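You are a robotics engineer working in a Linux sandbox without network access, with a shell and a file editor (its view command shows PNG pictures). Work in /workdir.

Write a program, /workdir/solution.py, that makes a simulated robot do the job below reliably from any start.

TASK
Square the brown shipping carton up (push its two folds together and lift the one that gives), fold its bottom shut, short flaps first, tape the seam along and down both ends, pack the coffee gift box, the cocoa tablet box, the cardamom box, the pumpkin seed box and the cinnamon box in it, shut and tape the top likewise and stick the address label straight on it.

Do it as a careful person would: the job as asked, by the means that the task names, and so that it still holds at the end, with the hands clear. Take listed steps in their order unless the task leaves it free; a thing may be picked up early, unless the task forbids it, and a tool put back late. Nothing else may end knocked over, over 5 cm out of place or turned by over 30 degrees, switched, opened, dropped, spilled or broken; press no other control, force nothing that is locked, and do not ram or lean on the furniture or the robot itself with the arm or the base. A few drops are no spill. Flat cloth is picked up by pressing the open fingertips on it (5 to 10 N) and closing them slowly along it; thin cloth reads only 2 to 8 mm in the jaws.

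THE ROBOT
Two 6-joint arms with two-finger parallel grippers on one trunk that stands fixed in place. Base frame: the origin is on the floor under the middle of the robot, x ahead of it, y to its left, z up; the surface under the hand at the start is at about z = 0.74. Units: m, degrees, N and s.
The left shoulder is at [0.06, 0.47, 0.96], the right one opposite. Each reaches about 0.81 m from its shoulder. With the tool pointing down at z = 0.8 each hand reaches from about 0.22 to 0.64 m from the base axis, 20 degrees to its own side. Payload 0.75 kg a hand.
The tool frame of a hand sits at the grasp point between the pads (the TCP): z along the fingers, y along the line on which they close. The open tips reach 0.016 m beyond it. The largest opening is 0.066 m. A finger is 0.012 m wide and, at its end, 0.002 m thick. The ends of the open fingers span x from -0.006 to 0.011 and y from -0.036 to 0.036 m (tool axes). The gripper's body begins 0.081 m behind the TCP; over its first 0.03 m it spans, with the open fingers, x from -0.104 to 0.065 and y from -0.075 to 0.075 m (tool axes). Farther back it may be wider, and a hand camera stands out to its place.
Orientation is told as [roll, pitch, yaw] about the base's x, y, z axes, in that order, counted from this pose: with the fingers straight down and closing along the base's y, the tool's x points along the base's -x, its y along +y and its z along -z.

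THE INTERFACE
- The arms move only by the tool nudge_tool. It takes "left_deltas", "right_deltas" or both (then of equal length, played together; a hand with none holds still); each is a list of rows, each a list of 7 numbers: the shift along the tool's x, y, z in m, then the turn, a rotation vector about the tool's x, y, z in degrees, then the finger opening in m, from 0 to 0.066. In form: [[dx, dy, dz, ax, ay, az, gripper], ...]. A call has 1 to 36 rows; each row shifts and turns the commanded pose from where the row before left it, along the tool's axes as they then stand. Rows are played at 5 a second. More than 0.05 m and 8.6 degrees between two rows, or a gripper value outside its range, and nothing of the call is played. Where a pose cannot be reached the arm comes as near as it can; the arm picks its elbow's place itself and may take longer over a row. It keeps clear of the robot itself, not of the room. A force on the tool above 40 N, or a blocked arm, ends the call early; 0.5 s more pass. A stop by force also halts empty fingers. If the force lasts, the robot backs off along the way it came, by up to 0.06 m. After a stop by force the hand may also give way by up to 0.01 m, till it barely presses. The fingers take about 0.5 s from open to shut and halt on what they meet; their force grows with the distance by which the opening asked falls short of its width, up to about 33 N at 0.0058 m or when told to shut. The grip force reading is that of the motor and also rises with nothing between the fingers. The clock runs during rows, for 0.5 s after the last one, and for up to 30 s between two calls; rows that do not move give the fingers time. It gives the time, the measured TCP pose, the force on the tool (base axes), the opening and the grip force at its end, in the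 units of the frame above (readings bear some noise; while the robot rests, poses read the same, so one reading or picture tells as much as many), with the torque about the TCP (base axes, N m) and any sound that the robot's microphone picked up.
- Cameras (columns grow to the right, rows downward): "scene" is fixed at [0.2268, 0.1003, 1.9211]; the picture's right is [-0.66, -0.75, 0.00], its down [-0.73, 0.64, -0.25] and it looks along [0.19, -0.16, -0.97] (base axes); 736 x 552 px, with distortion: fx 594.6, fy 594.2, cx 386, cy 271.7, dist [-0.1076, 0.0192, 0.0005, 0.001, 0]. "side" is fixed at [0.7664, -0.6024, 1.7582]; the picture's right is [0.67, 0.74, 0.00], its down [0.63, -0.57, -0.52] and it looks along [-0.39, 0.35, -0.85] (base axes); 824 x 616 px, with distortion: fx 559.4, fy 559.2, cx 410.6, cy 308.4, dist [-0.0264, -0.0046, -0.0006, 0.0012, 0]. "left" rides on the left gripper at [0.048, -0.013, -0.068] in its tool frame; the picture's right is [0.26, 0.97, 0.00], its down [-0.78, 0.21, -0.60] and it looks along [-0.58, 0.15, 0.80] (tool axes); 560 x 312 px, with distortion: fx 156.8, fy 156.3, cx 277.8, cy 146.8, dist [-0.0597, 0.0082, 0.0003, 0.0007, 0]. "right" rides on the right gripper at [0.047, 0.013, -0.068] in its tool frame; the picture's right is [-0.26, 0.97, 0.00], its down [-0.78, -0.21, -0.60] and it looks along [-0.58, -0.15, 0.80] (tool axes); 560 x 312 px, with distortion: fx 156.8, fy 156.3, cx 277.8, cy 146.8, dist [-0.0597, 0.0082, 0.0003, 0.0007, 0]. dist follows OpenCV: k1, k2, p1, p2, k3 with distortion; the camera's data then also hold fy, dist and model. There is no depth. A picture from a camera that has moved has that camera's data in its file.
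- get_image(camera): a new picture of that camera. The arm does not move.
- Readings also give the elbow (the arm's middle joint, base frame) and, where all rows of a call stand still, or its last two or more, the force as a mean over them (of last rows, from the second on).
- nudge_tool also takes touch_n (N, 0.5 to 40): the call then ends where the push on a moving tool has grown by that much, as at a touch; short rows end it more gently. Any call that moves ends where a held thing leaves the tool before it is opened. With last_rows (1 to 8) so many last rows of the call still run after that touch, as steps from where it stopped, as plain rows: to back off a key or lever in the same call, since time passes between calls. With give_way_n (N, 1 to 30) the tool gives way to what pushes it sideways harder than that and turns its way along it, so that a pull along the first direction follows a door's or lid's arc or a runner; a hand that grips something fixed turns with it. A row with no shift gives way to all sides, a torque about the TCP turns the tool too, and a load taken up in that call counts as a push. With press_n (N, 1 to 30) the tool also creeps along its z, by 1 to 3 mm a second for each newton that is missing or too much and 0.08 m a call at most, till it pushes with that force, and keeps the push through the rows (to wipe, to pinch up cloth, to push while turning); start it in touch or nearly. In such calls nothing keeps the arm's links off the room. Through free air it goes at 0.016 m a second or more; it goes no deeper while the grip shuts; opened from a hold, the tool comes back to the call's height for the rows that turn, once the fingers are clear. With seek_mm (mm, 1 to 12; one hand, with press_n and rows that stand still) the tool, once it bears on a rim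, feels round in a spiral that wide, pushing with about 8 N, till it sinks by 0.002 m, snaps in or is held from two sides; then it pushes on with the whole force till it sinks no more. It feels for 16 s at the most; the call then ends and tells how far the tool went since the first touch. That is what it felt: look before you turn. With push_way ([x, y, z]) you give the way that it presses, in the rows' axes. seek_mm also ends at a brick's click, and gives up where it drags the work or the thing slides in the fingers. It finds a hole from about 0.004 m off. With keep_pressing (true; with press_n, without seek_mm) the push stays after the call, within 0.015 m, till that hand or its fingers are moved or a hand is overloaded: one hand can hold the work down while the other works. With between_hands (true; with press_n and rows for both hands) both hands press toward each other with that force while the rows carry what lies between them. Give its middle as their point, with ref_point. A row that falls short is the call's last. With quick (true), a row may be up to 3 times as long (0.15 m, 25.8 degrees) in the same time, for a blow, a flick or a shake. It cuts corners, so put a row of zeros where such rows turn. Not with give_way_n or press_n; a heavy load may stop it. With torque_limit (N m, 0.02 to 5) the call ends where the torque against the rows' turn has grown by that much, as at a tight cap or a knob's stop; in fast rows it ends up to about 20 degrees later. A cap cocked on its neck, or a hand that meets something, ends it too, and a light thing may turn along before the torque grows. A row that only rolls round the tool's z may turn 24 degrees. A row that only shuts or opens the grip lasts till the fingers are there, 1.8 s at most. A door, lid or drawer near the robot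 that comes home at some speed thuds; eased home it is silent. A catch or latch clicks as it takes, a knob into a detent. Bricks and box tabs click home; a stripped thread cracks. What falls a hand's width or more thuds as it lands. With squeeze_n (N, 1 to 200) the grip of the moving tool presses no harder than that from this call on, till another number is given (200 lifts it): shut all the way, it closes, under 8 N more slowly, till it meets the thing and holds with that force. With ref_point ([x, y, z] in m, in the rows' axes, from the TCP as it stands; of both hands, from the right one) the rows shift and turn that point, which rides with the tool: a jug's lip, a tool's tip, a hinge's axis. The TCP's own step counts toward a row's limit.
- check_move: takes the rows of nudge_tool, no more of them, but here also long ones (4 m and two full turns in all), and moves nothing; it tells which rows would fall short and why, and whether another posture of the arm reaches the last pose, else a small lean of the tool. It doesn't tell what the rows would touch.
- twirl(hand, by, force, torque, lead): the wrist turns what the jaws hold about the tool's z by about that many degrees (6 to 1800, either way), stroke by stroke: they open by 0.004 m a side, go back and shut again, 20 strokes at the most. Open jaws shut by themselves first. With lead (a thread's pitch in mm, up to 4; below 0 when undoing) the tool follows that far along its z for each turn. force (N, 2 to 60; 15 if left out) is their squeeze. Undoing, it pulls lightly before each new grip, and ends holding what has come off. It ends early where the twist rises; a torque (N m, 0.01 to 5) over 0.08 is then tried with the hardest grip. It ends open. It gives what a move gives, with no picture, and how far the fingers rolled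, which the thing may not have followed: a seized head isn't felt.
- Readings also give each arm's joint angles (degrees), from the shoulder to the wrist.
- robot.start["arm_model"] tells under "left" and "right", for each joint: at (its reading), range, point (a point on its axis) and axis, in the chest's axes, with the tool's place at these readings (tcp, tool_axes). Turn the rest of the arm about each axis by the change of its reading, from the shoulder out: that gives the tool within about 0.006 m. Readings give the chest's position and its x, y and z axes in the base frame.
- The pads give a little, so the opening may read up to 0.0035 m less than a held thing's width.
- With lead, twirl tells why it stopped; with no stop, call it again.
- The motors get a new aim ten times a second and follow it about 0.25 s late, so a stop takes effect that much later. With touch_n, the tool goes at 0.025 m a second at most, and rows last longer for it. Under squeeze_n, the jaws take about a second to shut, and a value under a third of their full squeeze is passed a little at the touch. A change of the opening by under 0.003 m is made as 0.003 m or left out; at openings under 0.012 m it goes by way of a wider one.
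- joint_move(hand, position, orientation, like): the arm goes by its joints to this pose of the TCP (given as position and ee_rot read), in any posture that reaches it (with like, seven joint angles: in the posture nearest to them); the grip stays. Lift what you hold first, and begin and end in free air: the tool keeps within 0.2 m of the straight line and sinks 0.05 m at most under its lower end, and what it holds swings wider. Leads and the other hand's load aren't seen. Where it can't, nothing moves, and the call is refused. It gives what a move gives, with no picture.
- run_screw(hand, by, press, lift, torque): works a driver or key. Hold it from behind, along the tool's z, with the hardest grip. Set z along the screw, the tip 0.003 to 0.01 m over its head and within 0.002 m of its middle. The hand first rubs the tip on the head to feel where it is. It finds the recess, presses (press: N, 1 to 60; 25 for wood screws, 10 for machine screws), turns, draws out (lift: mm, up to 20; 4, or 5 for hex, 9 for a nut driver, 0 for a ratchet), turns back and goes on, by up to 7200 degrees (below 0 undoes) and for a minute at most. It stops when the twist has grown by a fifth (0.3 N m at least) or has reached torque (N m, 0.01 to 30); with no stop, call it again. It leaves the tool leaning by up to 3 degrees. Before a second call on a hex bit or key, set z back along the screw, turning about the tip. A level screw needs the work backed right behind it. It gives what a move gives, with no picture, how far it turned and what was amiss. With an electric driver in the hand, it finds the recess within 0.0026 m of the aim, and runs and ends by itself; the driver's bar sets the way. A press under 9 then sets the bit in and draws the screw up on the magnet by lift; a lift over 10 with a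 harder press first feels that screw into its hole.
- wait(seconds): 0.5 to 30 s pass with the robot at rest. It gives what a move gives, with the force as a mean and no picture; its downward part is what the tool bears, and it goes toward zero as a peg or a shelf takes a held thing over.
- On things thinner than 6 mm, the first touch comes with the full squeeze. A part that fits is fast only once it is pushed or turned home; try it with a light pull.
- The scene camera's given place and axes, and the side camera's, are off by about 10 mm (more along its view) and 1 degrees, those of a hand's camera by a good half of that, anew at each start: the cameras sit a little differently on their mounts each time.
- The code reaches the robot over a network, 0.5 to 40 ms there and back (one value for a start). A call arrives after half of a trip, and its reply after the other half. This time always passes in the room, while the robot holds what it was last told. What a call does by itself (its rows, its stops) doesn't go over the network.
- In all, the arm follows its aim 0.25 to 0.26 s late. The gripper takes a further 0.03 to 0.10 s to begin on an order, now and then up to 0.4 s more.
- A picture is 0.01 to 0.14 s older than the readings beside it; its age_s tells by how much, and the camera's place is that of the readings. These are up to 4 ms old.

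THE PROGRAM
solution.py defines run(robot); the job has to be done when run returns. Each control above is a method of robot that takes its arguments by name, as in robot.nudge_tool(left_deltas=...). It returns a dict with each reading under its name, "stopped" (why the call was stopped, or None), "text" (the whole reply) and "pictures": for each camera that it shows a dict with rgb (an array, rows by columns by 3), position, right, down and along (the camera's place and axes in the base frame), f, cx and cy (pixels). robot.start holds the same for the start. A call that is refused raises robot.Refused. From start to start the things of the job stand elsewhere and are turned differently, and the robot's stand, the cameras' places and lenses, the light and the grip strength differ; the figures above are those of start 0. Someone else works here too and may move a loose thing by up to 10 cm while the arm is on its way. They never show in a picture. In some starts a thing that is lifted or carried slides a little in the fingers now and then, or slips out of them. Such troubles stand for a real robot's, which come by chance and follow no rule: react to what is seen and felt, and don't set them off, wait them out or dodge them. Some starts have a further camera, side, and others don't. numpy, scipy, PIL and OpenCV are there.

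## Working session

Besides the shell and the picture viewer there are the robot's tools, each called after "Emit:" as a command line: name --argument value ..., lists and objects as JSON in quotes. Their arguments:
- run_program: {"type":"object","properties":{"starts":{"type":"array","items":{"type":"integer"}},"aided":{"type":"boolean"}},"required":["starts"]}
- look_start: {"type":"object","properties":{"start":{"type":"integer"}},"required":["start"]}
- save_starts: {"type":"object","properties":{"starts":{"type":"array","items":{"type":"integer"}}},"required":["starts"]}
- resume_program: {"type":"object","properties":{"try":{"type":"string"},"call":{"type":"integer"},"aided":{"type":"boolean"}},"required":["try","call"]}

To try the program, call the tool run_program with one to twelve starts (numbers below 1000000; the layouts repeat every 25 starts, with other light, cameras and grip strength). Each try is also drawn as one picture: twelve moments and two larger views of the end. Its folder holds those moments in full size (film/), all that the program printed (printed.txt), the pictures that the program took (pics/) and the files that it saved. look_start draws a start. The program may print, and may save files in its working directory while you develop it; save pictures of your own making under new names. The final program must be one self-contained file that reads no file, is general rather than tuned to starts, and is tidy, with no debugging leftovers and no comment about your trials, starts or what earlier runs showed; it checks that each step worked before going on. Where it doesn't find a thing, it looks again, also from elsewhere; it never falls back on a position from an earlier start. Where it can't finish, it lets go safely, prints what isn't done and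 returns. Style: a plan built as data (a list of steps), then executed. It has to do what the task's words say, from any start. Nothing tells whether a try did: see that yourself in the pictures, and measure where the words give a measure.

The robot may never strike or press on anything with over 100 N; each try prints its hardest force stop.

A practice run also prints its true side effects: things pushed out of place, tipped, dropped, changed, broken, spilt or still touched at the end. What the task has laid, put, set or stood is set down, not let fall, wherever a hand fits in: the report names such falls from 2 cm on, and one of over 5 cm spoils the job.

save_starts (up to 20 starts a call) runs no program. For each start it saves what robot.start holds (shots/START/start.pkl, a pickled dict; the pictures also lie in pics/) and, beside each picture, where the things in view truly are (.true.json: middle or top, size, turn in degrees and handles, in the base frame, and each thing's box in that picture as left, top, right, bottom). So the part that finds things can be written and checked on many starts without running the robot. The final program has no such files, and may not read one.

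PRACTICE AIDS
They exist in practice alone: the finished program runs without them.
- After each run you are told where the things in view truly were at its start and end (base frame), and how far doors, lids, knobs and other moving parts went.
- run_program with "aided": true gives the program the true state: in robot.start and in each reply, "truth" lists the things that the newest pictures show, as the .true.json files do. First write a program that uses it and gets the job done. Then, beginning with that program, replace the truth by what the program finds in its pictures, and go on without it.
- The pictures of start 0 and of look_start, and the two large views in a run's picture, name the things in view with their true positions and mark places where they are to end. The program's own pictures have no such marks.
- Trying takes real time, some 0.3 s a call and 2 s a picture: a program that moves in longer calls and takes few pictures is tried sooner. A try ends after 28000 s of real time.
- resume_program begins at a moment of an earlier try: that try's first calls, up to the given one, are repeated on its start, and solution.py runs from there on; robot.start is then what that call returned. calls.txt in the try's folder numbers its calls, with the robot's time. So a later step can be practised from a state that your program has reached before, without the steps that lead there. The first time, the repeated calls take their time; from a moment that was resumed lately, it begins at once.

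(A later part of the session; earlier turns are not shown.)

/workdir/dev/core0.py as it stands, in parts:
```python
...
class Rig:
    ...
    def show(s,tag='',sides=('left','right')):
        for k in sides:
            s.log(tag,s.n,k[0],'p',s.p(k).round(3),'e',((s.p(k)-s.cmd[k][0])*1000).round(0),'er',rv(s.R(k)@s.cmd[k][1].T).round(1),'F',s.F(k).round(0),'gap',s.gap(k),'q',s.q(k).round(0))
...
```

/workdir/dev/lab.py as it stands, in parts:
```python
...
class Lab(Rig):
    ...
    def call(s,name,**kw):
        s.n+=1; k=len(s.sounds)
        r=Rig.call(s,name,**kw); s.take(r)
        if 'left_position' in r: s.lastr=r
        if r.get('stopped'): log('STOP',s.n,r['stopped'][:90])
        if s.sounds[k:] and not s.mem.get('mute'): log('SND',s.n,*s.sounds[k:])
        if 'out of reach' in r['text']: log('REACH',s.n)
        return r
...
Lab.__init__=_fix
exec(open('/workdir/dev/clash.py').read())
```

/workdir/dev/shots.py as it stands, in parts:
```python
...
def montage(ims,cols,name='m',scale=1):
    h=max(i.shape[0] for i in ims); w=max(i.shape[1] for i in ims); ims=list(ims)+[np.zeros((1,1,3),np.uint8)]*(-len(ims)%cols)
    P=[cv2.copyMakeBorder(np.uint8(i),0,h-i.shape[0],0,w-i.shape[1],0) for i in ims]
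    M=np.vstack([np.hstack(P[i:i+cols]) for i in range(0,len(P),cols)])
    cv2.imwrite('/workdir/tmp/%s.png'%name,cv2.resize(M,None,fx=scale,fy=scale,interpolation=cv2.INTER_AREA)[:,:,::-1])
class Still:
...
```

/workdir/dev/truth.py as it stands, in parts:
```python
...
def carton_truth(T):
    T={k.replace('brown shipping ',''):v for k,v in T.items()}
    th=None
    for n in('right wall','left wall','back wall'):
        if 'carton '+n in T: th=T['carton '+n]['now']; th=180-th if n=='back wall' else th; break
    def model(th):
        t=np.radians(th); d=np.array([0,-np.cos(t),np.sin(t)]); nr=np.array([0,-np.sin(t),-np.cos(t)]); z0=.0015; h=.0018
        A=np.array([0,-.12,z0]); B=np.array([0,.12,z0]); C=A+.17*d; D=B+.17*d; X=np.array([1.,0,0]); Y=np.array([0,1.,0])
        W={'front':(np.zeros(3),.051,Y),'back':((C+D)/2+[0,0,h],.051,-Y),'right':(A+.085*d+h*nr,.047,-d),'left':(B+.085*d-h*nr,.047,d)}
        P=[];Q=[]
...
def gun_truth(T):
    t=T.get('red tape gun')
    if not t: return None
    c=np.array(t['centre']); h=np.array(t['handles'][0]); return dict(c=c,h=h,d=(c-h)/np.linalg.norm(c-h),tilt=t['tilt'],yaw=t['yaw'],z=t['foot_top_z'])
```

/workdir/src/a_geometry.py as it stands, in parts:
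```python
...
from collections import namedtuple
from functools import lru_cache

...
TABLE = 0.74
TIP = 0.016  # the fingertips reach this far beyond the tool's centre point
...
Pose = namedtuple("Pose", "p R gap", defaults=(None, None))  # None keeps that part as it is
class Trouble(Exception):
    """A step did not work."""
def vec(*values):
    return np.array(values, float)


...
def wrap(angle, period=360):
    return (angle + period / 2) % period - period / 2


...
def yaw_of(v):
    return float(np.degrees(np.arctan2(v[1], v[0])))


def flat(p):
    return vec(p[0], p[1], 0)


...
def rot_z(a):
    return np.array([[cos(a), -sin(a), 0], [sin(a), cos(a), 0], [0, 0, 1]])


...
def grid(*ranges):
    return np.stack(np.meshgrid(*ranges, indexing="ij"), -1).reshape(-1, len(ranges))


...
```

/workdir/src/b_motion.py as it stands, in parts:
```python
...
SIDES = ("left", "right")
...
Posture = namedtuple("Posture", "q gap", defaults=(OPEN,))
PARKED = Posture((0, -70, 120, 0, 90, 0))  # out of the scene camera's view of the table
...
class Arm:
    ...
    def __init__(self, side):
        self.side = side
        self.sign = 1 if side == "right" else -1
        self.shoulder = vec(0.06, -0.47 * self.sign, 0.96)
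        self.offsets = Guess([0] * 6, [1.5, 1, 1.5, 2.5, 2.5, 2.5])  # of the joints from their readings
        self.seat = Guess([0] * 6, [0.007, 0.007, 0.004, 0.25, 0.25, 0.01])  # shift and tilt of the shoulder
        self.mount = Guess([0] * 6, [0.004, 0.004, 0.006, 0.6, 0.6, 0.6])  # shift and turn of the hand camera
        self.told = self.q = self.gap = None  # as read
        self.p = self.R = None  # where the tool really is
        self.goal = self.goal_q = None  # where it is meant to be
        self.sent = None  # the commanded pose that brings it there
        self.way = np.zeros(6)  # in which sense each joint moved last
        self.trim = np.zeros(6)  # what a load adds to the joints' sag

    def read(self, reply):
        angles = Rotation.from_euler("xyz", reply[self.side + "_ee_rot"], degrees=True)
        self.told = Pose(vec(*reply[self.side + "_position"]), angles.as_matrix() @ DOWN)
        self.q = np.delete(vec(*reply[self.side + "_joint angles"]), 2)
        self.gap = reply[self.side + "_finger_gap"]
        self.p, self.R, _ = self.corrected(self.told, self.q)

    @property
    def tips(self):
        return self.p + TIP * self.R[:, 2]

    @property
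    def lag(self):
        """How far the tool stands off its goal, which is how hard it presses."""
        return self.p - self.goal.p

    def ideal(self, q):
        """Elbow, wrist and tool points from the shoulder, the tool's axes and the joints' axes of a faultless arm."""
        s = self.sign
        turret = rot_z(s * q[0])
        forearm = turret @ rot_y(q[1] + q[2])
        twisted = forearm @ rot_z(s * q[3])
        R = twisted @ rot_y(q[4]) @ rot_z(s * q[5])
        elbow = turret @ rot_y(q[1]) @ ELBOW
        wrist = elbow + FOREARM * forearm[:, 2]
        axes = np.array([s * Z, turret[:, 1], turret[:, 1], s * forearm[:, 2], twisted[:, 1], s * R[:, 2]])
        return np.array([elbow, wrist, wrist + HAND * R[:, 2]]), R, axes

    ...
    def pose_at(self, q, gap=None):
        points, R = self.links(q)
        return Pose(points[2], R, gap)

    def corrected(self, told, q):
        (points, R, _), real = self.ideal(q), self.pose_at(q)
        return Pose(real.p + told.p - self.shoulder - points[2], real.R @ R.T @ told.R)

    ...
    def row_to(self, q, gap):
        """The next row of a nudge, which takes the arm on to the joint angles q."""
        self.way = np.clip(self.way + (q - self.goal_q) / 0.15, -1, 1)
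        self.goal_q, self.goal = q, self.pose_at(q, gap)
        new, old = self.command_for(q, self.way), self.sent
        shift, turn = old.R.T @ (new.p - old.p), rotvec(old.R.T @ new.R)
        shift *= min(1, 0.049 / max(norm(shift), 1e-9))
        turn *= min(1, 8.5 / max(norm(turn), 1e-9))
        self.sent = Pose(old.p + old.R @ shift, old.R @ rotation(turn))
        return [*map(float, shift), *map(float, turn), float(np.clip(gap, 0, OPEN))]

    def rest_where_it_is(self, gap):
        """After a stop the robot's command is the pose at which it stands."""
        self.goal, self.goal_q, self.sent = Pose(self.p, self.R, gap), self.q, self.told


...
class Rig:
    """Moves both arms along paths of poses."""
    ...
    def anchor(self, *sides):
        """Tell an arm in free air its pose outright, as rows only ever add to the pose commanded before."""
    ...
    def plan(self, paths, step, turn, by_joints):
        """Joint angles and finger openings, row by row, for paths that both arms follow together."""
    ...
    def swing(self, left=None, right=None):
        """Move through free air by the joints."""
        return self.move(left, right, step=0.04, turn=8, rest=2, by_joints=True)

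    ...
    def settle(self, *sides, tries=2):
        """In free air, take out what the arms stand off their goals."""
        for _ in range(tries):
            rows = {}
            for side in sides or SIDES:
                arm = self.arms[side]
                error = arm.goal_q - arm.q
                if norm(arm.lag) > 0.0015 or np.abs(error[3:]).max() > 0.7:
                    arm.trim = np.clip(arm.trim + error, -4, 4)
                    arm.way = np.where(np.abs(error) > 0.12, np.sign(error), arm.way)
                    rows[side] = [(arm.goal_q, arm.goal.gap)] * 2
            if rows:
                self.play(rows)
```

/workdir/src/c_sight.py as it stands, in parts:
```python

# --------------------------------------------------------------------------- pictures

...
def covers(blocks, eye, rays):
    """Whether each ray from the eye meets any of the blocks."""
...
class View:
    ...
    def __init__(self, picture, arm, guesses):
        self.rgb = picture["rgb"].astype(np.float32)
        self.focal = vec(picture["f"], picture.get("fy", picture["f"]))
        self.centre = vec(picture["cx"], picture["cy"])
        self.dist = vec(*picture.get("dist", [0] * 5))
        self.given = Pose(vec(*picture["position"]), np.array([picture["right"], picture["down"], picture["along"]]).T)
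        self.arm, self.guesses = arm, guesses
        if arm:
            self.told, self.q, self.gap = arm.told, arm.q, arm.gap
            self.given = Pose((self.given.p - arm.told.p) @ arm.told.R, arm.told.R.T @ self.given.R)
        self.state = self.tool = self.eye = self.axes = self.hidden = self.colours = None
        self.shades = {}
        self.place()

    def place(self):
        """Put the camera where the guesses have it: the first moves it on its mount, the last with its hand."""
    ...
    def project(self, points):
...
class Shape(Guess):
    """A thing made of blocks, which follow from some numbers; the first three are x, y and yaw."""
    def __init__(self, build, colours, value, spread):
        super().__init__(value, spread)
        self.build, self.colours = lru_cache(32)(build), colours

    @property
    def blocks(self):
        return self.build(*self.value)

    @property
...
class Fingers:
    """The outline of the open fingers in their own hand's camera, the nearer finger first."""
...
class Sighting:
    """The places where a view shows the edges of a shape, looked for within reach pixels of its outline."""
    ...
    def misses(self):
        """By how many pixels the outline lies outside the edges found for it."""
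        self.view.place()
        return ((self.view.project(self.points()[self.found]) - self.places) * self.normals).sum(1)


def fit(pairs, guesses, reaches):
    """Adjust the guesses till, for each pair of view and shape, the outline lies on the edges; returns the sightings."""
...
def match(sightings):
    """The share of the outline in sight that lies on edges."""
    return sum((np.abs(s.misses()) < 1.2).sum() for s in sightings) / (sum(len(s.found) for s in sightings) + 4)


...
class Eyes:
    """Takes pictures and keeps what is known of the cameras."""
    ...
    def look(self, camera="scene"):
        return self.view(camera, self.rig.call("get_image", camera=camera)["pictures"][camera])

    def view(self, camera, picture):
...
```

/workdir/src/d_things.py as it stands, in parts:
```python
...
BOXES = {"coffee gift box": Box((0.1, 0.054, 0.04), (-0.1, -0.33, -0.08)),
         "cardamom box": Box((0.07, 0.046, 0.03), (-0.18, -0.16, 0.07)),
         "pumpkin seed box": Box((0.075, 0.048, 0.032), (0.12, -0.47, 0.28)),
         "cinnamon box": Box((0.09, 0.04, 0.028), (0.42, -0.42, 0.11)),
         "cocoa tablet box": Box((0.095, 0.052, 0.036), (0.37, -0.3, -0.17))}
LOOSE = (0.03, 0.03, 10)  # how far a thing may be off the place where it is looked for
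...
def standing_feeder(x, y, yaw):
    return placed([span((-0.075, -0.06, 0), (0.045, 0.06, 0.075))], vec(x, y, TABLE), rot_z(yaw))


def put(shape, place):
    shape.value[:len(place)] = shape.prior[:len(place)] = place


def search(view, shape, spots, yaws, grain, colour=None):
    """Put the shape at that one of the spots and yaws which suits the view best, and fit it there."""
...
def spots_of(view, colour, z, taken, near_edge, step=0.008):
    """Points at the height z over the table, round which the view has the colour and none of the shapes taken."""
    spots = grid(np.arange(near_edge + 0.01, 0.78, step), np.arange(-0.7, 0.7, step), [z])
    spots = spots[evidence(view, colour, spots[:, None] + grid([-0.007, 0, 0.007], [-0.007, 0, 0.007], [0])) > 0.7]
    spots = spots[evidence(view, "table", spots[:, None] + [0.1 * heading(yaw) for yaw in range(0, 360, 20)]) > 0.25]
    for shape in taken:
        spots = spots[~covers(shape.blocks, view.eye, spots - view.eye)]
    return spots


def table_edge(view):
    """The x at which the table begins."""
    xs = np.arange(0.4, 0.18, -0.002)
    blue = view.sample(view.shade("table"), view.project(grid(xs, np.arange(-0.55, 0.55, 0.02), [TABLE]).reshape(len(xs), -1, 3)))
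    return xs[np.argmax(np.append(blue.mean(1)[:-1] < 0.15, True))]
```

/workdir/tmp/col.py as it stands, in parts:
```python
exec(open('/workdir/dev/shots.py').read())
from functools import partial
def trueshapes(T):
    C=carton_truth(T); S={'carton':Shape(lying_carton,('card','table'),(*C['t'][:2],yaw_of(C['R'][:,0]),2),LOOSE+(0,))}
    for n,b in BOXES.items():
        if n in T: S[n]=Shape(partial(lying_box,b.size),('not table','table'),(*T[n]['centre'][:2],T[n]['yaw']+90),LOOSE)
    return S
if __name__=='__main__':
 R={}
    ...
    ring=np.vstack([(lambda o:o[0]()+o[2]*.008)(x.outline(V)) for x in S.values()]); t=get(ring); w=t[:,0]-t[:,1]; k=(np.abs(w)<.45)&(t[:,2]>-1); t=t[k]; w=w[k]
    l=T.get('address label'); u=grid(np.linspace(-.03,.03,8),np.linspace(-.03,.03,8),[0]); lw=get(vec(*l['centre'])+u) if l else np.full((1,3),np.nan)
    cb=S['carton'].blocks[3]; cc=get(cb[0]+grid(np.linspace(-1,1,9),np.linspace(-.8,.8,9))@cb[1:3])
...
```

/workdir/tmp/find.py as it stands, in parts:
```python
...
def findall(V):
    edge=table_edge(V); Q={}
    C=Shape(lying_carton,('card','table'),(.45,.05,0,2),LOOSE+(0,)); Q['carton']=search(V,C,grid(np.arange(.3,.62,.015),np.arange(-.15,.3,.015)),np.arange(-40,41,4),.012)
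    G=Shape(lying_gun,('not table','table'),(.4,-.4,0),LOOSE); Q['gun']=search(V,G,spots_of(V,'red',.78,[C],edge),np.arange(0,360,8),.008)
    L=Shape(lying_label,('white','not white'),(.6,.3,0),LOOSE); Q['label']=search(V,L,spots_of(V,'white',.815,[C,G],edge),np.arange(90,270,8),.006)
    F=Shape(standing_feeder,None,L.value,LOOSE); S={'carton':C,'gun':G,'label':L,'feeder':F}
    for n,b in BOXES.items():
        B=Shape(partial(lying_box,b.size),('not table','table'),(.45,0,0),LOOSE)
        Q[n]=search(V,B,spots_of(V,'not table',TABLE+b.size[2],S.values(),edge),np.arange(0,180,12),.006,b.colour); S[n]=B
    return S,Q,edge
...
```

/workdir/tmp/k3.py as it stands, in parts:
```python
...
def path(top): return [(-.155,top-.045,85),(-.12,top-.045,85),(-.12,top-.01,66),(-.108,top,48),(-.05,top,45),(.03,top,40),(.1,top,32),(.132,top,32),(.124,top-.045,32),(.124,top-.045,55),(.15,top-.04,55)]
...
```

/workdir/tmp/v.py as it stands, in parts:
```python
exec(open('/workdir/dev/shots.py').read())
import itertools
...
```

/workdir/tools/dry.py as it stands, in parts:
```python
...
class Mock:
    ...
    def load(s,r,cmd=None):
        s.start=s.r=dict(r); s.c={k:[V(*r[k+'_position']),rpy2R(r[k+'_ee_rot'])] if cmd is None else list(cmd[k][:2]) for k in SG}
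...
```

```bash
cd /workdir && python - <<'E'
s=open('src/b_motion.py').read()
s=s.replace('''        self.p = self.R = None  # where the tool really is
        self.goal = self.goal_q = None  # where it is meant to be
''','''        self.goal_q = self.goal_gap = None  # where it is meant to be
''')
s=s.replace('''        self.p, self.R, _ = self.corrected(self.told, self.q)

    @property
    def tips(self):
        return self.p + TIP * self.R[:, 2]
''','''
    @property
    def pose(self):
        return self.corrected(self.told, self.q)

    @property
    def goal(self):
        return self.pose_at(self.goal_q, self.goal_gap)

    @property
    def tips(self):
        return self.pose.p + TIP * self.pose.R[:, 2]
''')
s=s.replace("return self.p - self.goal.p","return self.pose.p - self.goal.p")
s=s.replace("self.goal_q, self.goal = q, self.pose_at(q, gap)","self.goal_q, self.goal_gap = q, gap")
s=s.replace("self.goal, self.goal_q, self.sent = Pose(self.p, self.R, gap), self.q, self.told","self.goal_q, self.goal_gap, self.sent = self.q, gap, self.told")
s=s.replace("arm.goal.gap)] * 2","arm.goal_gap)] * 2")
open('src/b_motion.py','w').write(s)
s=open('src/a_geometry.py').read()
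s=s.replace("from functools import lru_cache","from functools import partial")
open('src/a_geometry.py','w').write(s)
s=open('src/c_sight.py').read()
s=s.replace('''        self.build, self.colours = lru_cache(32)(build), colours

    @property
    def blocks(self):
        return self.build(*self.value)
''','''        self.build, self.colours, self.built = build, colours, (None, None)

    @property
    def blocks(self):
        if self.built[0] != tuple(self.value):
            self.built = tuple(self.value), self.build(*self.value)
        return self.built[1]
''')
s=s.replace("self.state = self.tool = self.eye = self.axes = self.hidden = self.colours = None","self.state = self.tool = self.eye = self.axes = self.colours = None")
open('src/c_sight.py','w').write(s)
E
cat > src/e_job.py <<'E'


# --------------------------------------------------------------------------- the job and its survey

SURVEY = ((0, 35, 75, 55, 80, 115), (-5, 10, 120, 65, 80, -30), (50, 45, 45, 0, 95, 15),
          (45, 0, 130, 25, 10, -20), (80, 55, 30, -45, 105, -100), (80, 5, 125, -65, 55, -75))
FOUND = 0.55  # this share of a thing's outline has to match


class Job:
    """The robot and what is known of the things."""

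    def __init__(self, robot):
        self.rig = Rig(robot)
        self.eyes = Eyes(self.rig)
        self.near_edge = None
        self.carton = Shape(lying_carton, ("card", "table"), (0.45, 0, 0, 2), LOOSE + (0,))
        self.loose = {"tape gun": Shape(lying_gun, ("not table", "table"), (0.45, 0, 0), LOOSE),
                      "address label": Shape(lying_label, ("white", "not white"), (0.45, 0, 0), LOOSE),
                      **{name: Shape(partial(lying_box, box.size), ("not table", "table"), (0.45, 0, 0), LOOSE)
                         for name, box in BOXES.items()}}  # what lies on the table

    def obstacles(self, names):
        """The blocks of those loose things; the label stands for its feeder."""
        return [standing_feeder(*self.loose[name].value) if name == "address label" else self.loose[name].blocks
                for name in names]

    def spot(self, view, name, known):
        """Look for a loose thing all over the table, but where the carton and the known things are."""
        shape, taken = self.loose[name], [self.carton.blocks, *self.obstacles(known)]
        if name in BOXES:
            spots = spots_of(view, "not table", TABLE + BOXES[name].size[2], taken, self.near_edge)
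            return search(view, shape, spots, np.arange(0, 180, 12), 0.006, BOXES[name].colour) > FOUND
        if name == "tape gun":
            return search(view, shape, spots_of(view, "red", 0.78, taken, self.near_edge), np.arange(0, 360, 8), 0.008) > FOUND
        return search(view, shape, spots_of(view, "white", 0.815, taken, self.near_edge), np.arange(90, 270, 8), 0.006) > FOUND

    def update(self, view):
        """Follow up the loose things; returns the names of those that the view does not show."""
        known = [name for name, shape in self.loose.items() if match([Sighting(view, shape, 3)]) > FOUND]
        for name in self.loose:
            if name not in known:
                before = self.loose[name].value.copy()
                if self.spot(view, name, known):
                    known.append(name)
                else:
                    put(self.loose[name], before)
        return [name for name in self.loose if name not in known]


def survey(job):
    """Find the things and, from pictures of them in many postures, the faults of the arms and cameras."""
    rig, eyes = job.rig, job.eyes
    for _ in range(3):
        rig.swing(PARKED, PARKED)
        before = eyes.look()
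        job.near_edge = table_edge(before)
        spots = grid(np.arange(0.3, 0.62, 0.015), np.arange(-0.2, 0.3, 0.015))
        if search(before, job.carton, spots, np.arange(-44, 45, 4), 0.012) < 0.4:
            continue
        missing = job.update(before)
        views = []
        for side in SIDES:
            for q in SURVEY:
                rig.swing(**{side: Posture(q)})
                views.append(eyes.look(side))
            rig.swing(**{side: PARKED})
        after = eyes.look()
        marks = [job.carton] + [job.loose[name] for name in BOXES if name not in missing]
        marks = [shape for shape in marks
                 if match([Sighting(after, shape, 3)]) > 0.8 * match([Sighting(before, shape, 3)])]
        if job.carton in marks and calibrate(job, views, after, marks):
            job.near_edge = table_edge(after)
            rig.anchor()
            return
    raise Trouble("the flat carton is not to be seen clearly")


def calibrate(job, views, scene, marks):
    arms, fingers = job.rig.arms.values(), [(view, Fingers()) for view in views]
    fit(fingers, [arm.mount for arm in arms], (22, 12, 5))
    guesses = [job.eyes.scene, *marks, *(guess for arm in arms for guess in (arm.offsets, arm.seat))]
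    fit([(view, job.carton) for view in views] + [(scene, shape) for shape in marks], guesses, (36, 20, 10))
    guesses += [arm.mount for arm in arms] + [view.guesses[-1] for view in views]
    sightings = fit([(view, shape) for view in views + [scene] for shape in marks] + fingers, guesses, (6, 3))
    return all(match([s for s in sightings if s.view.arm is arm and s.shape is job.carton]) > 0.5 for arm in arms)
E
python - <<'E'
s=open('/workdir/src/d_things.py').read()
s=s.replace('''    for shape in taken:
        spots = spots[~covers(shape.blocks, view.eye, spots - view.eye)]
    return spots
''','''    return spots[~covers(np.vstack(taken), view.eye, spots - view.eye)]
''').replace("none of the shapes taken","none of the blocks taken")
open('/workdir/src/d_things.py','w').write(s)
E
cat > dev/h.py <<'E'
"""development harness: builds src into one module, logs, records replies, checkpoints the job"""
import sys,glob,pickle,os,copy,types,time,json,traceback
_src=''.join(open(f).read() for f in sorted(glob.glob('/workdir/src/*.py')))
_path='/workdir/tmp/lib_%d.py'%os.getpid() if os.getcwd()=='/workdir' else os.path.abspath('lib.py')
if os.getcwd()!='/workdir': open(_path,'w').write(_src)
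else:
    import linecache; linecache.cache[_path]=(len(_src),None,_src.splitlines(True),_path)
lib=types.ModuleType('lib'); sys.modules['lib']=lib; exec(compile(_src,_path,'exec'),lib.__dict__)
from lib import *
sys.path.insert(0,'/workdir/dev')
from truth import carton_truth,gun_truth
np.set_printoptions(precision=4,suppress=True,linewidth=200)
D=types.SimpleNamespace(n=0,truth={},gauge=(np.eye(3),np.zeros(3)),mute=False,job=None,record=True,out=None,step='',dry=False)
def log(*a):
    if D.out: print(*a,file=D.out); return
    with open('log.txt','a') as f: print(*a,file=f)
lib.log=log
def mm(v): return (np.asarray(v)*1000).round(0).astype(int)
lib.mm=mm
def loadall(f):
    o=[]; f=open(f,'rb')
    try:
        while 1: o.append(pickle.load(f))
    except EOFError: return o
def pack(r):
    r=dict(r); r['pictures']={k:{**p,'rgb':cv2.imencode('.png',p['rgb'])[1]} for k,p in r.get('pictures',{}).items()}; return r
def unpack(r):
    r=dict(r); r['pictures']={k:{**p,'rgb':cv2.imdecode(p['rgb'],1)} for k,p in r.get('pictures',{}).items()}; return r
def take(r):
    if 'truth' in r: D.truth={t['name'].replace('brown shipping ',''):t for t in r['truth']}
_call=Rig.call
def call(s,name,**kw):
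    D.n+=1; k=len(s.sounds)
    try: r=_call(s,name,**kw)
    except s.robot.Refused as e:
        log('REFUSED',D.n,name,str(e)[:100])
        if D.record: pickle.dump((D.n,name,None),open('replies.pkl','ab'))
        raise
    take(r)
    if D.record: pickle.dump((D.n,name,pack(r)),open('replies.pkl','ab'))
    if r.get('stopped'): log('STOP',D.n,r['stopped'][:90])
    if [x for x in s.sounds[k:] if not(D.mute and x=='rip')]: log('SND',D.n,*s.sounds[k:])
    if 'out of reach' in r['text']: log('REACH',D.n)
    return r
Rig.call=call
Rig.__getstate__=lambda s:{k:v for k,v in s.__dict__.items() if k!='robot'}
def mark(name,step=None):
    if D.record: pickle.dump((D.n,name,step,pickle.dumps((D.job,D.gauge,D.truth))),open('marks.pkl','ab'))
    log('MARK',D.n,name)
lib.mark=mark
def restore(robot,run,call):
    n,name,step,blob=[m for m in loadall('/workdir/runs/%s/marks.pkl'%run) if m[0]==call][-1]
    D.job,D.gauge,D.truth=pickle.loads(blob); D.n=n; D.job.rig.robot=robot
    if type(robot).__name__=='Mock': robot.dry(D.job)
    return step
def setgauge():
    C=carton_truth(D.truth); c=D.job.carton
    if C: R=rot_z(c.yaw-yaw_of(C['R'][:,0])); D.gauge=R,c.centre-R@flat(C['t'])
def mine(p): return D.gauge[0]@vec(*p)+D.gauge[1]
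def ct():
    C=carton_truth(D.truth)
    if C: C.update(R=D.gauge[0]@C['R'],t=mine(C['t']),c=mine(C['c']))
    return C
def angles(tag=''):
    C=ct()
    if D.dry: return
    if not C: return log(tag,D.n,'no truth')
    R=C['R']; up=abs(R[2,0])>.7
    log(tag,D.n,'th=%.0f'%C['th'],'c' if up else 'o',mm(C['c' if up else 't']),'yaw=%.1f'%yaw_of(R[:,1 if up else 0]),'tilt=%.0f'%np.degrees(np.arccos(abs(R[2,0 if up else 2]))),*['%s=%.0f'%(k,v) for k,v in sorted(C['fl'].items(),key=lambda kv:kv[0][::-1]) if abs(v)>3],'lag',*[mm(a.lag) for a in D.job.rig.arms.values()])
lib.angles=angles
def snap(cam,tag=''):
    r=D.job.rig.call('get_image',camera=cam); cv2.imwrite('im%03d_%s_%s.png'%(D.n,tag,cam),r['pictures'][cam]['rgb'][:,:,::-1])
lib.snap=snap
def drive(robot,plan,source=None,upto=None):
    """run plan (name, step, args) from its start or from the mark source=(run, call)"""
    D.dry=type(robot).__name__=='Mock'; first=0
    if source: first=restore(robot,*source) or 0
    else: D.job=Job(robot); take(robot.start); D.record and pickle.dump((0,'start',pack(robot.start)),open('replies.pkl','ab'))
    if source and isinstance(first,str): names=[p[0] for p in plan]; first=names.index(first) if first in names else 0
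    for i,(what,step,*args) in list(enumerate(plan))[first:]:
        mark(what,what); t0=time.process_time()
        try: step(D.job,*args)
        except Trouble as e: log('TROUBLE',D.n,what,e); angles('at'); mark('trouble'); return False
        except Exception: log('CRASH',D.n,traceback.format_exc()[-700:]); mark('crash'); return False
        if step is survey: setgauge()
        angles('done %.0fs'%(time.process_time()-t0))
        if what==upto: break
    mark('end',plan[i+1][0] if i+1<len(plan) else None); return True
class Replay:
    """gives back the recorded replies of a run"""
    class Refused(Exception): pass
    def __init__(s,run,call=0):
        s.R={n:(name,r) for n,name,r in loadall('/workdir/runs/%s/replies.pkl'%run)}; s.start=unpack(s.R[0][1]) if 0 in s.R else None; s.n=call; D.record=False; D.out=sys.stdout; D.n=call
    def __getattr__(s,name):
        def f(**kw):
            s.n+=1
            while s.R[s.n][0]!=name: s.n+=1
            if s.R[s.n][1] is None: raise s.Refused()
            return unpack(s.R[s.n][1])
        return f
def montage(ims,cols,name='m',scale=1):
    h=max(i.shape[0] for i in ims); w=max(i.shape[1] for i in ims); ims=list(ims)+[np.zeros((1,1,3),np.uint8)]*(-len(ims)%cols)
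    P=[cv2.copyMakeBorder(np.uint8(i),0,h-i.shape[0],0,w-i.shape[1],0) for i in ims]
    M=np.vstack([np.hstack(P[i:i+cols]) for i in range(0,len(P),cols)])
    cv2.imwrite('/workdir/tmp/%s.png'%name,cv2.resize(M,None,fx=scale,fy=scale,interpolation=cv2.INTER_AREA)[:,:,::-1])
def draw(V,S,k=1):
    im=cv2.resize(np.uint8(V.rgb),None,fx=k,fy=k,interpolation=cv2.INTER_CUBIC); V.place()
    for sh in S:
        e=Sighting(V,sh,3)
        if not len(e.found): continue
        ok=np.zeros(len(e.found),bool); ok[e.found]=np.abs(e.misses())<1.2
        for p,o in zip(V.project(e.points()),ok): cv2.circle(im,tuple(((p+.5)*k).astype(int)),int(k>1),(0,255,0) if o else (255,0,255),-1)
    return im
lib.draw=draw
exec(open('/workdir/dev/clash.py').read())
E
cat > solution.py <<'E'
exec(open('/workdir/dev/h.py').read())
def rec(job):
    rig=job.rig; rig.swing(PARKED,PARKED); job.eyes.look()
    for side in SIDES:
        for q in SURVEY: rig.swing(**{side:Posture(q)}); rig.call('get_image',camera=side)
        rig.swing(**{side:PARKED})
    job.eyes.look(); rig.anchor()
def run(robot):
    drive(robot,[('rec',rec)])
E
```

```text
(no output)
```

Emit:
run_program --starts '[3,4,19]' --aided true

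```text
start 3: the program ran to its end; ended at 71 s after 31 calls; force stops 0; side effects: none; picture: runs/061_start3/film.png
truly, at the start (base frame, m): coffee gift box middle [0.33, 0.209, 0.76], turned 105.0 degrees; brown shipping carton inside top [0.425, 0.015, 0.828], turned -90.0 degrees; cocoa tablet box middle [0.479, 0.252, 0.758], turned -159.0 degrees; cardamom box middle [0.404, 0.396, 0.755], turned 61.0 degrees; pumpkin seed box middle [0.425, -0.576, 0.756], turned 176.0 degrees; cinnamon box middle [0.587, -0.537, 0.754], turned 99.0 degrees; address label middle [0.58, 0.26, 0.815], turned -90.0 degrees; brown shipping carton back bottom flap middle [0.376, -0.155, 0.752], turned to 0.0 degrees (shut 90.0, open 0.0); brown shipping carton left bottom flap middle [0.38, 0.05, 0.749], turned to 0.0 degrees (shut 90.0, open 0.0); brown shipping carton right bottom flap middle [0.38, -0.19, 0.745], turned to -0.0 degrees (shut 90.0, open 0.0); brown shipping carton front bottom flap middle [0.376, 0.015, 0.742], turned to 0.0 degrees (shut 90.0, open 0.0); brown shipping carton left wall middle [0.47, 0.05, 0.749], turned to 2.0 degrees (shut 90.0, open 0.0); brown shipping carton back wall middle [0.47, -0.155, 0.752], turned to 178.0 degrees (shut 90.0, open 0.0); brown shipping carton right wall middle [0.47, -0.19, 0.745], turned to 2.0 degrees (shut 90.0, open 0.0); brown shipping carton left top flap middle [0.56, 0.05, 0.749], turned to 0.0 degrees (shut 90.0, open 0.0); brown shipping carton back top flap middle [0.564, -0.155, 0.752], turned to 0.0 degrees (shut 90.0, open 0.0)
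truly, at the end (base frame, m): coffee gift box middle [0.33, 0.209, 0.76], turned 105.0 degrees; brown shipping carton inside top [0.425, 0.015, 0.828], turned -90.0 degrees; cocoa tablet box middle [0.479, 0.252, 0.758], turned -159.0 degrees; cardamom box middle [0.404, 0.396, 0.755], turned 61.0 degrees; pumpkin seed box middle [0.425, -0.576, 0.756], turned 176.0 degrees; cinnamon box middle [0.587, -0.537, 0.754], turned 99.0 degrees; address label middle [0.58, 0.26, 0.815], turned -90.0 degrees
truly, parts that move: brown shipping carton back bottom flap turns from 90 (shut) to 0 (open) degrees: 0 at the start, 0 to 0 on the way, 0 at the end; brown shipping carton left bottom flap turns from 90 (shut) to 0 (open) degrees: 0 at the start, 0 to 0 on the way, 0 at the end; brown shipping carton right bottom flap turns from 90 (shut) to 0 (open) degrees: -0 at the start, -0 to -0 on the way, -0 at the end; brown shipping carton front bottom flap turns from 90 (shut) to 0 (open) degrees: 0 at the start, 0 to 0 on the way, 0 at the end; brown shipping carton left wall turns from 90 (shut) to 0 (open) degrees: 2 at the start, 2 to 2 on the way, 2 at the end; brown shipping carton back wall turns from 90 (shut) to 0 (open) degrees: 178 at the start, 178 to 178 on the way, 178 at the end; brown shipping carton right wall turns from 90 (shut) to 0 (open) degrees: 2 at the start, 2 to 2 on the way, 2 at the end; brown shipping carton left top flap turns from 90 (shut) to 0 (open) degrees: 0 at the start, 0 to 0 on the way, 0 at the end

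start 4: the program ran to its end; ended at 68 s after 31 calls; force stops 0; side effects: none; picture: runs/061_start4/film.png
truly, at the start (base frame, m): coffee gift box middle [0.336, 0.305, 0.76], turned -80.0 degrees; brown shipping carton inside top [0.326, 0.098, 0.828], turned -66.0 degrees; cocoa tablet box middle [0.325, 0.413, 0.758], turned -176.0 degrees; cardamom box middle [0.34, 0.523, 0.755], turned 69.0 degrees; pumpkin seed box middle [0.53, -0.422, 0.756], turned -112.0 degrees; cinnamon box middle [0.395, -0.424, 0.754], turned -87.0 degrees; address label middle [0.6, 0.354, 0.815], turned -110.0 degrees; brown shipping carton left top flap middle [0.435, 0.185, 0.749], turned to 0.0 degrees (shut 90.0, open 0.0); brown shipping carton left wall middle [0.353, 0.148, 0.749], turned to 2.0 degrees (shut 90.0, open 0.0); brown shipping carton front top flap middle [0.453, 0.154, 0.742], turned to 0.0 degrees (shut 90.0, open 0.0); brown shipping carton left bottom flap middle [0.271, 0.112, 0.749], turned to 0.0 degrees (shut 90.0, open 0.0); brown shipping carton back bottom flap middle [0.35, -0.077, 0.752], turned to 0.0 degrees (shut 90.0, open 0.0); brown shipping carton right bottom flap middle [0.367, -0.108, 0.745], turned to -0.0 degrees (shut 90.0, open 0.0); brown shipping carton front bottom flap middle [0.281, 0.078, 0.742], turned to 0.0 degrees (shut 90.0, open 0.0); brown shipping carton back wall middle [0.436, -0.039, 0.752], turned to 178.0 degrees (shut 90.0, open 0.0); label feeder middle [0.624, 0.345, 0.777], turned -110.0 degrees
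truly, at the end (base frame, m): coffee gift box middle [0.336, 0.305, 0.76], turned -80.0 degrees; brown shipping carton inside top [0.326, 0.098, 0.828], turned -66.0 degrees; cocoa tablet box middle [0.325, 0.413, 0.758], turned -176.0 degrees; cardamom box middle [0.34, 0.523, 0.755], turned 69.0 degrees; pumpkin seed box middle [0.53, -0.422, 0.756], turned -112.0 degrees; cinnamon box middle [0.395, -0.424, 0.754], turned -87.0 degrees; address label middle [0.6, 0.354, 0.815], turned -110.0 degrees
truly, parts that move: brown shipping carton left top flap turns from 90 (shut) to 0 (open) degrees: 0 at the start, 0 to 0 on the way, 0 at the end; brown shipping carton left wall turns from 90 (shut) to 0 (open) degrees: 2 at the start, 2 to 2 on the way, 2 at the end; brown shipping carton front top flap turns from 90 (shut) to 0 (open) degrees: 0 at the start, 0 to 0 on the way, 0 at the end; brown shipping carton left bottom flap turns from 90 (shut) to 0 (open) degrees: 0 at the start, 0 to 0 on the way, 0 at the end; brown shipping carton back bottom flap turns from 90 (shut) to 0 (open) degrees: 0 at the start, 0 to 0 on the way, 0 at the end; brown shipping carton right bottom flap turns from 90 (shut) to 0 (open) degrees: -0 at the start, -0 to -0 on the way, -0 at the end; brown shipping carton front bottom flap turns from 90 (shut) to 0 (open) degrees: 0 at the start, 0 to 0 on the way, 0 at the end; brown shipping carton back wall turns from 90 (shut) to 0 (open) degrees: 178 at the start, 178 to 178 on the way, 178 at the end

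start 19: the program ran to its end; ended at 68 s after 31 calls; force stops 0; side effects: none; picture: runs/061_start19/film.png
truly, at the start (base frame, m): brown shipping carton middle [0.475, 0.089, 0.742], turned -85.0 degrees; coffee gift box middle [0.527, 0.46, 0.76], turned -98.0 degrees; brown shipping carton inside top [0.43, 0.085, 0.828], turned -85.0 degrees; cocoa tablet box middle [0.446, 0.326, 0.758], turned 78.0 degrees; cardamom box middle [0.361, 0.478, 0.755], turned -12.0 degrees; pumpkin seed box middle [0.347, -0.441, 0.756], turned -52.0 degrees; cinnamon box middle [0.464, -0.55, 0.754], turned -140.0 degrees; address label middle [0.656, 0.28, 0.815], turned -91.0 degrees; brown shipping carton back bottom flap middle [0.397, -0.089, 0.752], turned to 0.0 degrees (shut 90.0, open 0.0); label feeder middle [0.682, 0.279, 0.777], turned -91.0 degrees; brown shipping carton right bottom flap middle [0.405, -0.124, 0.745], turned to -0.0 degrees (shut 90.0, open 0.0); brown shipping carton back wall middle [0.491, -0.08, 0.752], turned to 178.0 degrees (shut 90.0, open 0.0); brown shipping carton left wall middle [0.471, 0.124, 0.749], turned to 2.0 degrees (shut 90.0, open 0.0); brown shipping carton left top flap middle [0.561, 0.132, 0.749], turned to 0.0 degrees (shut 90.0, open 0.0); brown shipping carton front bottom flap middle [0.381, 0.08, 0.742], turned to 0.0 degrees (shut 90.0, open 0.0); brown shipping carton right wall middle [0.494, -0.115, 0.745], turned to 2.0 degrees (shut 90.0, open 0.0)
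truly, at the end (base frame, m): coffee gift box middle [0.527, 0.46, 0.76], turned -98.0 degrees; brown shipping carton inside top [0.43, 0.085, 0.828], turned -85.0 degrees; cocoa tablet box middle [0.446, 0.326, 0.758], turned 78.0 degrees; cardamom box middle [0.361, 0.478, 0.755], turned -12.0 degrees; pumpkin seed box middle [0.347, -0.441, 0.756], turned -52.0 degrees; cinnamon box middle [0.464, -0.55, 0.754], turned -140.0 degrees; address label middle [0.656, 0.28, 0.815], turned -91.0 degrees
truly, parts that move: brown shipping carton back bottom flap turns from 90 (shut) to 0 (open) degrees: 0 at the start, 0 to 0 on the way, 0 at the end; brown shipping carton right bottom flap turns from 90 (shut) to 0 (open) degrees: -0 at the start, -0 to -0 on the way, -0 at the end; brown shipping carton back wall turns from 90 (shut) to 0 (open) degrees: 178 at the start, 178 to 178 on the way, 178 at the end; brown shipping carton left wall turns from 90 (shut) to 0 (open) degrees: 2 at the start, 2 to 2 on the way, 2 at the end; brown shipping carton left top flap turns from 90 (shut) to 0 (open) degrees: 0 at the start, 0 to 0 on the way, 0 at the end; brown shipping carton front bottom flap turns from 90 (shut) to 0 (open) degrees: 0 at the start, 0 to 0 on the way, 0 at the end; brown shipping carton right wall turns from 90 (shut) to 0 (open) degrees: 2 at the start, 2 to 2 on the way, 2 at the end; brown shipping carton front top flap turns from 90 (shut) to 0 (open) degrees: 0 at the start, 0 to 0 on the way, 0 at the end
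```

```bash
cd /workdir && sed -i 's/span((-0.075, -0.06, 0), (0.045, 0.06, 0.075))/span((-0.085, -0.06, 0), (0.033, 0.06, 0.075))/' src/d_things.py && cat > tmp/sv.py <<'E'
exec(open('/workdir/dev/h.py').read())
def report(job,T):
    D.truth=T; setgauge(); o=[]
    for n,sh in job.loose.items():
        t=T.get(n) or T.get('red '+n)
        if t: 
            p=mine(t['handles'][0] if 'gun' in n else t['centre']); o.append('%s %s %.1f'%(n[:5],mm(sh.value[:2]-p[:2]),wrap(sh.yaw-t['yaw']-(0 if 'gun' in n else 90)-yaw_of(D.gauge[0][:,0]),180)))
    print('  gauge',mm(mine((.45,0,0))-vec(.45,0,0))[:2],'%.2f'%yaw_of(D.gauge[0][:,0]),'edge %.3f'%job.near_edge,*o)
    for a in job.rig.arms.values(): print('  ',a.side,a.offsets.value.round(1),mm(a.seat.value[:3]),a.seat.value[3:5].round(1),mm(a.mount.value[:3]))
if __name__=='__main__':
  for run in sys.argv[1:]:
    R=Replay(run); D.job=job=Job(R); T={}
    for n,(k,r) in R.R.items():
        if r and 'truth' in r: T.update({t['name'].replace('brown shipping ',''):t for t in r['truth']})
    keep=[]; look=Eyes.look; job.eyes.look=lambda c='scene':(keep.append(look(job.eyes,c)),keep[-1])[1]
    t0=time.time(); survey(job); print(run,'%.0fs'%(time.time()-t0),[round(match([Sighting(v,job.carton,3)]),2) for v in keep].__repr__().replace('np.float64',''))
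    print('  ',job.update(keep[-1]),np.round([match(fit([(keep[-1],s)],[s],(4,3))) for s in job.loose.values()],2)); report(job,T)
    montage([draw(v,[job.carton,*job.loose.values()]) for v in keep[1:13]],3,scale=.8)
    del job.eyes.look; pickle.dump((job,D.gauge),open('tmp/job_%s.pkl'%run,'wb'))
E
python tmp/sv.py 061_start4 061_start19 061_start3 | tr -s ' '
```

```text
REACH 1
REACH 11
REACH 20
REACH 24
REFUSED 31 joint_move 
061_start4 6s [(0.91), (0.78), (0.89), (0.96), (0.94), (0.97), (0.86), (0.7), (0.79), (0.77), (0.91), (0.79), (0.95), (0.9)]
 ['tape gun'] [0.38 0.96 0.88 0.68 0.76 0.84 0.85]
 gauge [-1 4] 0.25 edge 0.214 tape [22 0] 3.0 addre [ 2 -1] 0.0 coffe [0 0] -0.2 carda [2 1] -0.9 pumpk [-2 2] 0.5 cinna [0 3] 0.2 cocoa [1 2] -0.8
 left [ 1.6 0. -0.3 -4.6 0.4 2.8] [-1 2 -2] [0.5 0.3] [0 1 0]
 right [ 0.4 -1.8 1.3 -0.1 -1.8 0.6] [ 1 2 -11] [0.6 0.7] [-11 -9 11]
REACH 1
REACH 11
REACH 20
REACH 24
REFUSED 31 joint_move 
061_start19 4s [(0.98), (0.73), (0.86), (0.96), (0.91), (0.92), (0.94), (0.85), (0.97), (0.3), (0.82), (0.97), (0.92), (0.99)]
 [] [0.59 0.96 0.84 0.58 0.87 0.82 0.69]
 gauge [6 8] -0.32 edge 0.272 tape [6 5] -0.4 addre [-2 0] -0.0 coffe [-2 -1] 0.3 carda [-1 -2] -2.0 pumpk [-1 3] -0.5 cinna [-1 4] -0.7 cocoa [1 0] 2.1
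 left [ 0.3 -0.1 -0. -0.4 -1.3 -4.3] [4 9 1] [0. 0.5] [-7 4 3]
 right [ 0.3 2.1 -2.2 -1.5 3.3 0.6] [6 2 4] [-0.4 0.2] [ 2 -3 0]
REACH 1
REACH 7
REACH 11
REACH 20
REACH 24
061_start3 8s [(0.97), (0.69), (0.8), (0.97), (0.9), (0.96), (0.96), (0.86), (0.98), (0.07), (0.93), (0.95), (0.93), (0.97)]
 ['tape gun'] [0.02 0.96 0.89 0.64 0.82 0.86 0.86]
 gauge [ 1 10] 0.20 edge 0.264 tape [ 20 391] -3.9 addre [-1 0] 0.2 coffe [-1 -1] 0.3 carda [-1 0] -1.6 pumpk [-2 5] 0.4 cinna [-2 5] 0.3 cocoa [-1 0] -0.4
 left [ 0.9 -0.2 0.5 -3.7 -2.1 -3.2] [-5 6 0] [0.2 0.2] [1 4 1]
 right [ 0.3 -0.6 0.4 0.8 -3. 1.3] [-5 4 -8] [0.5 0.1] [-3 -3 5]
```

```bash
cd /workdir && python - <<'E'
exec(open('/workdir/dev/h.py').read())
R=Replay('061_start3')
for n in (1,7,11,20,24,28):
    r=R.R[n][1]; print(n,R.R[n][0],[l[:260] for l in r['text'].split('\n') if 'reach' in l],r.get('left_joint angles'),r.get('right_joint angles'))
E
```

```text
1 nudge_tool ["left hand out of reach, approached as far as the arm can: row 16 (row 16: the arm can't take that pose from this posture; short by 0.016 m and 2.0 degrees)", "right hand out of reach, approached as far as the arm can: row 16 (row 16: the arm can't take that pose from this posture; short by 0.018 m and 3.0 degrees)"] [-23.5, -61.7, 0.0, 116.3, 17.5, 92.1, -17.3] [-40.7, -61.8, 0.0, 115.9, 26.5, 98.0, -30.0]
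7 nudge_tool ['left hand out of reach, approached as far as the arm can: row 13 (row 13: the arm is stretched; short by 0.016 m and 3.0 degrees)'] [47.3, 57.8, 0.0, 16.1, 8.9, 111.3, 13.8] [-40.8, -61.9, 0.0, 116.3, 26.5, 97.8, -30.4]
11 nudge_tool ['left hand out of reach, approached as far as the arm can: row 22 (row 22: the arm is stretched; short by 0.005 m and 2.0 degrees)'] [73.1, 56.4, 0.0, 14.7, -31.0, 105.7, -102.4] [-40.7, -61.9, 0.0, 116.4, 26.5, 97.7, -30.4]
20 nudge_tool ['right hand out of reach, approached as far as the arm can: row 13 (row 13: the arm is stretched; short by 0.019 m and 4.0 degrees)'] [-64.4, -58.1, 0.0, 132.6, 33.2, 100.1, -48.7] [46.8, 58.7, 0.0, 17.0, 9.6, 111.4, 13.6]
24 nudge_tool ['right hand out of reach, approached as far as the arm can: row 22 (row 22: the arm is stretched; short by 0.005 m and 2.0 degrees)'] [-64.4, -58.2, 0.0, 132.6, 33.2, 100.1, -48.8] [72.6, 56.1, 0.0, 14.9, -30.3, 105.5, -102.7]
28 nudge_tool [] [-64.5, -58.2, 0.0, 132.6, 33.3, 100.2, -48.8] [-62.1, -57.2, 0.0, 132.2, 32.3, 99.1, -46.8]
```

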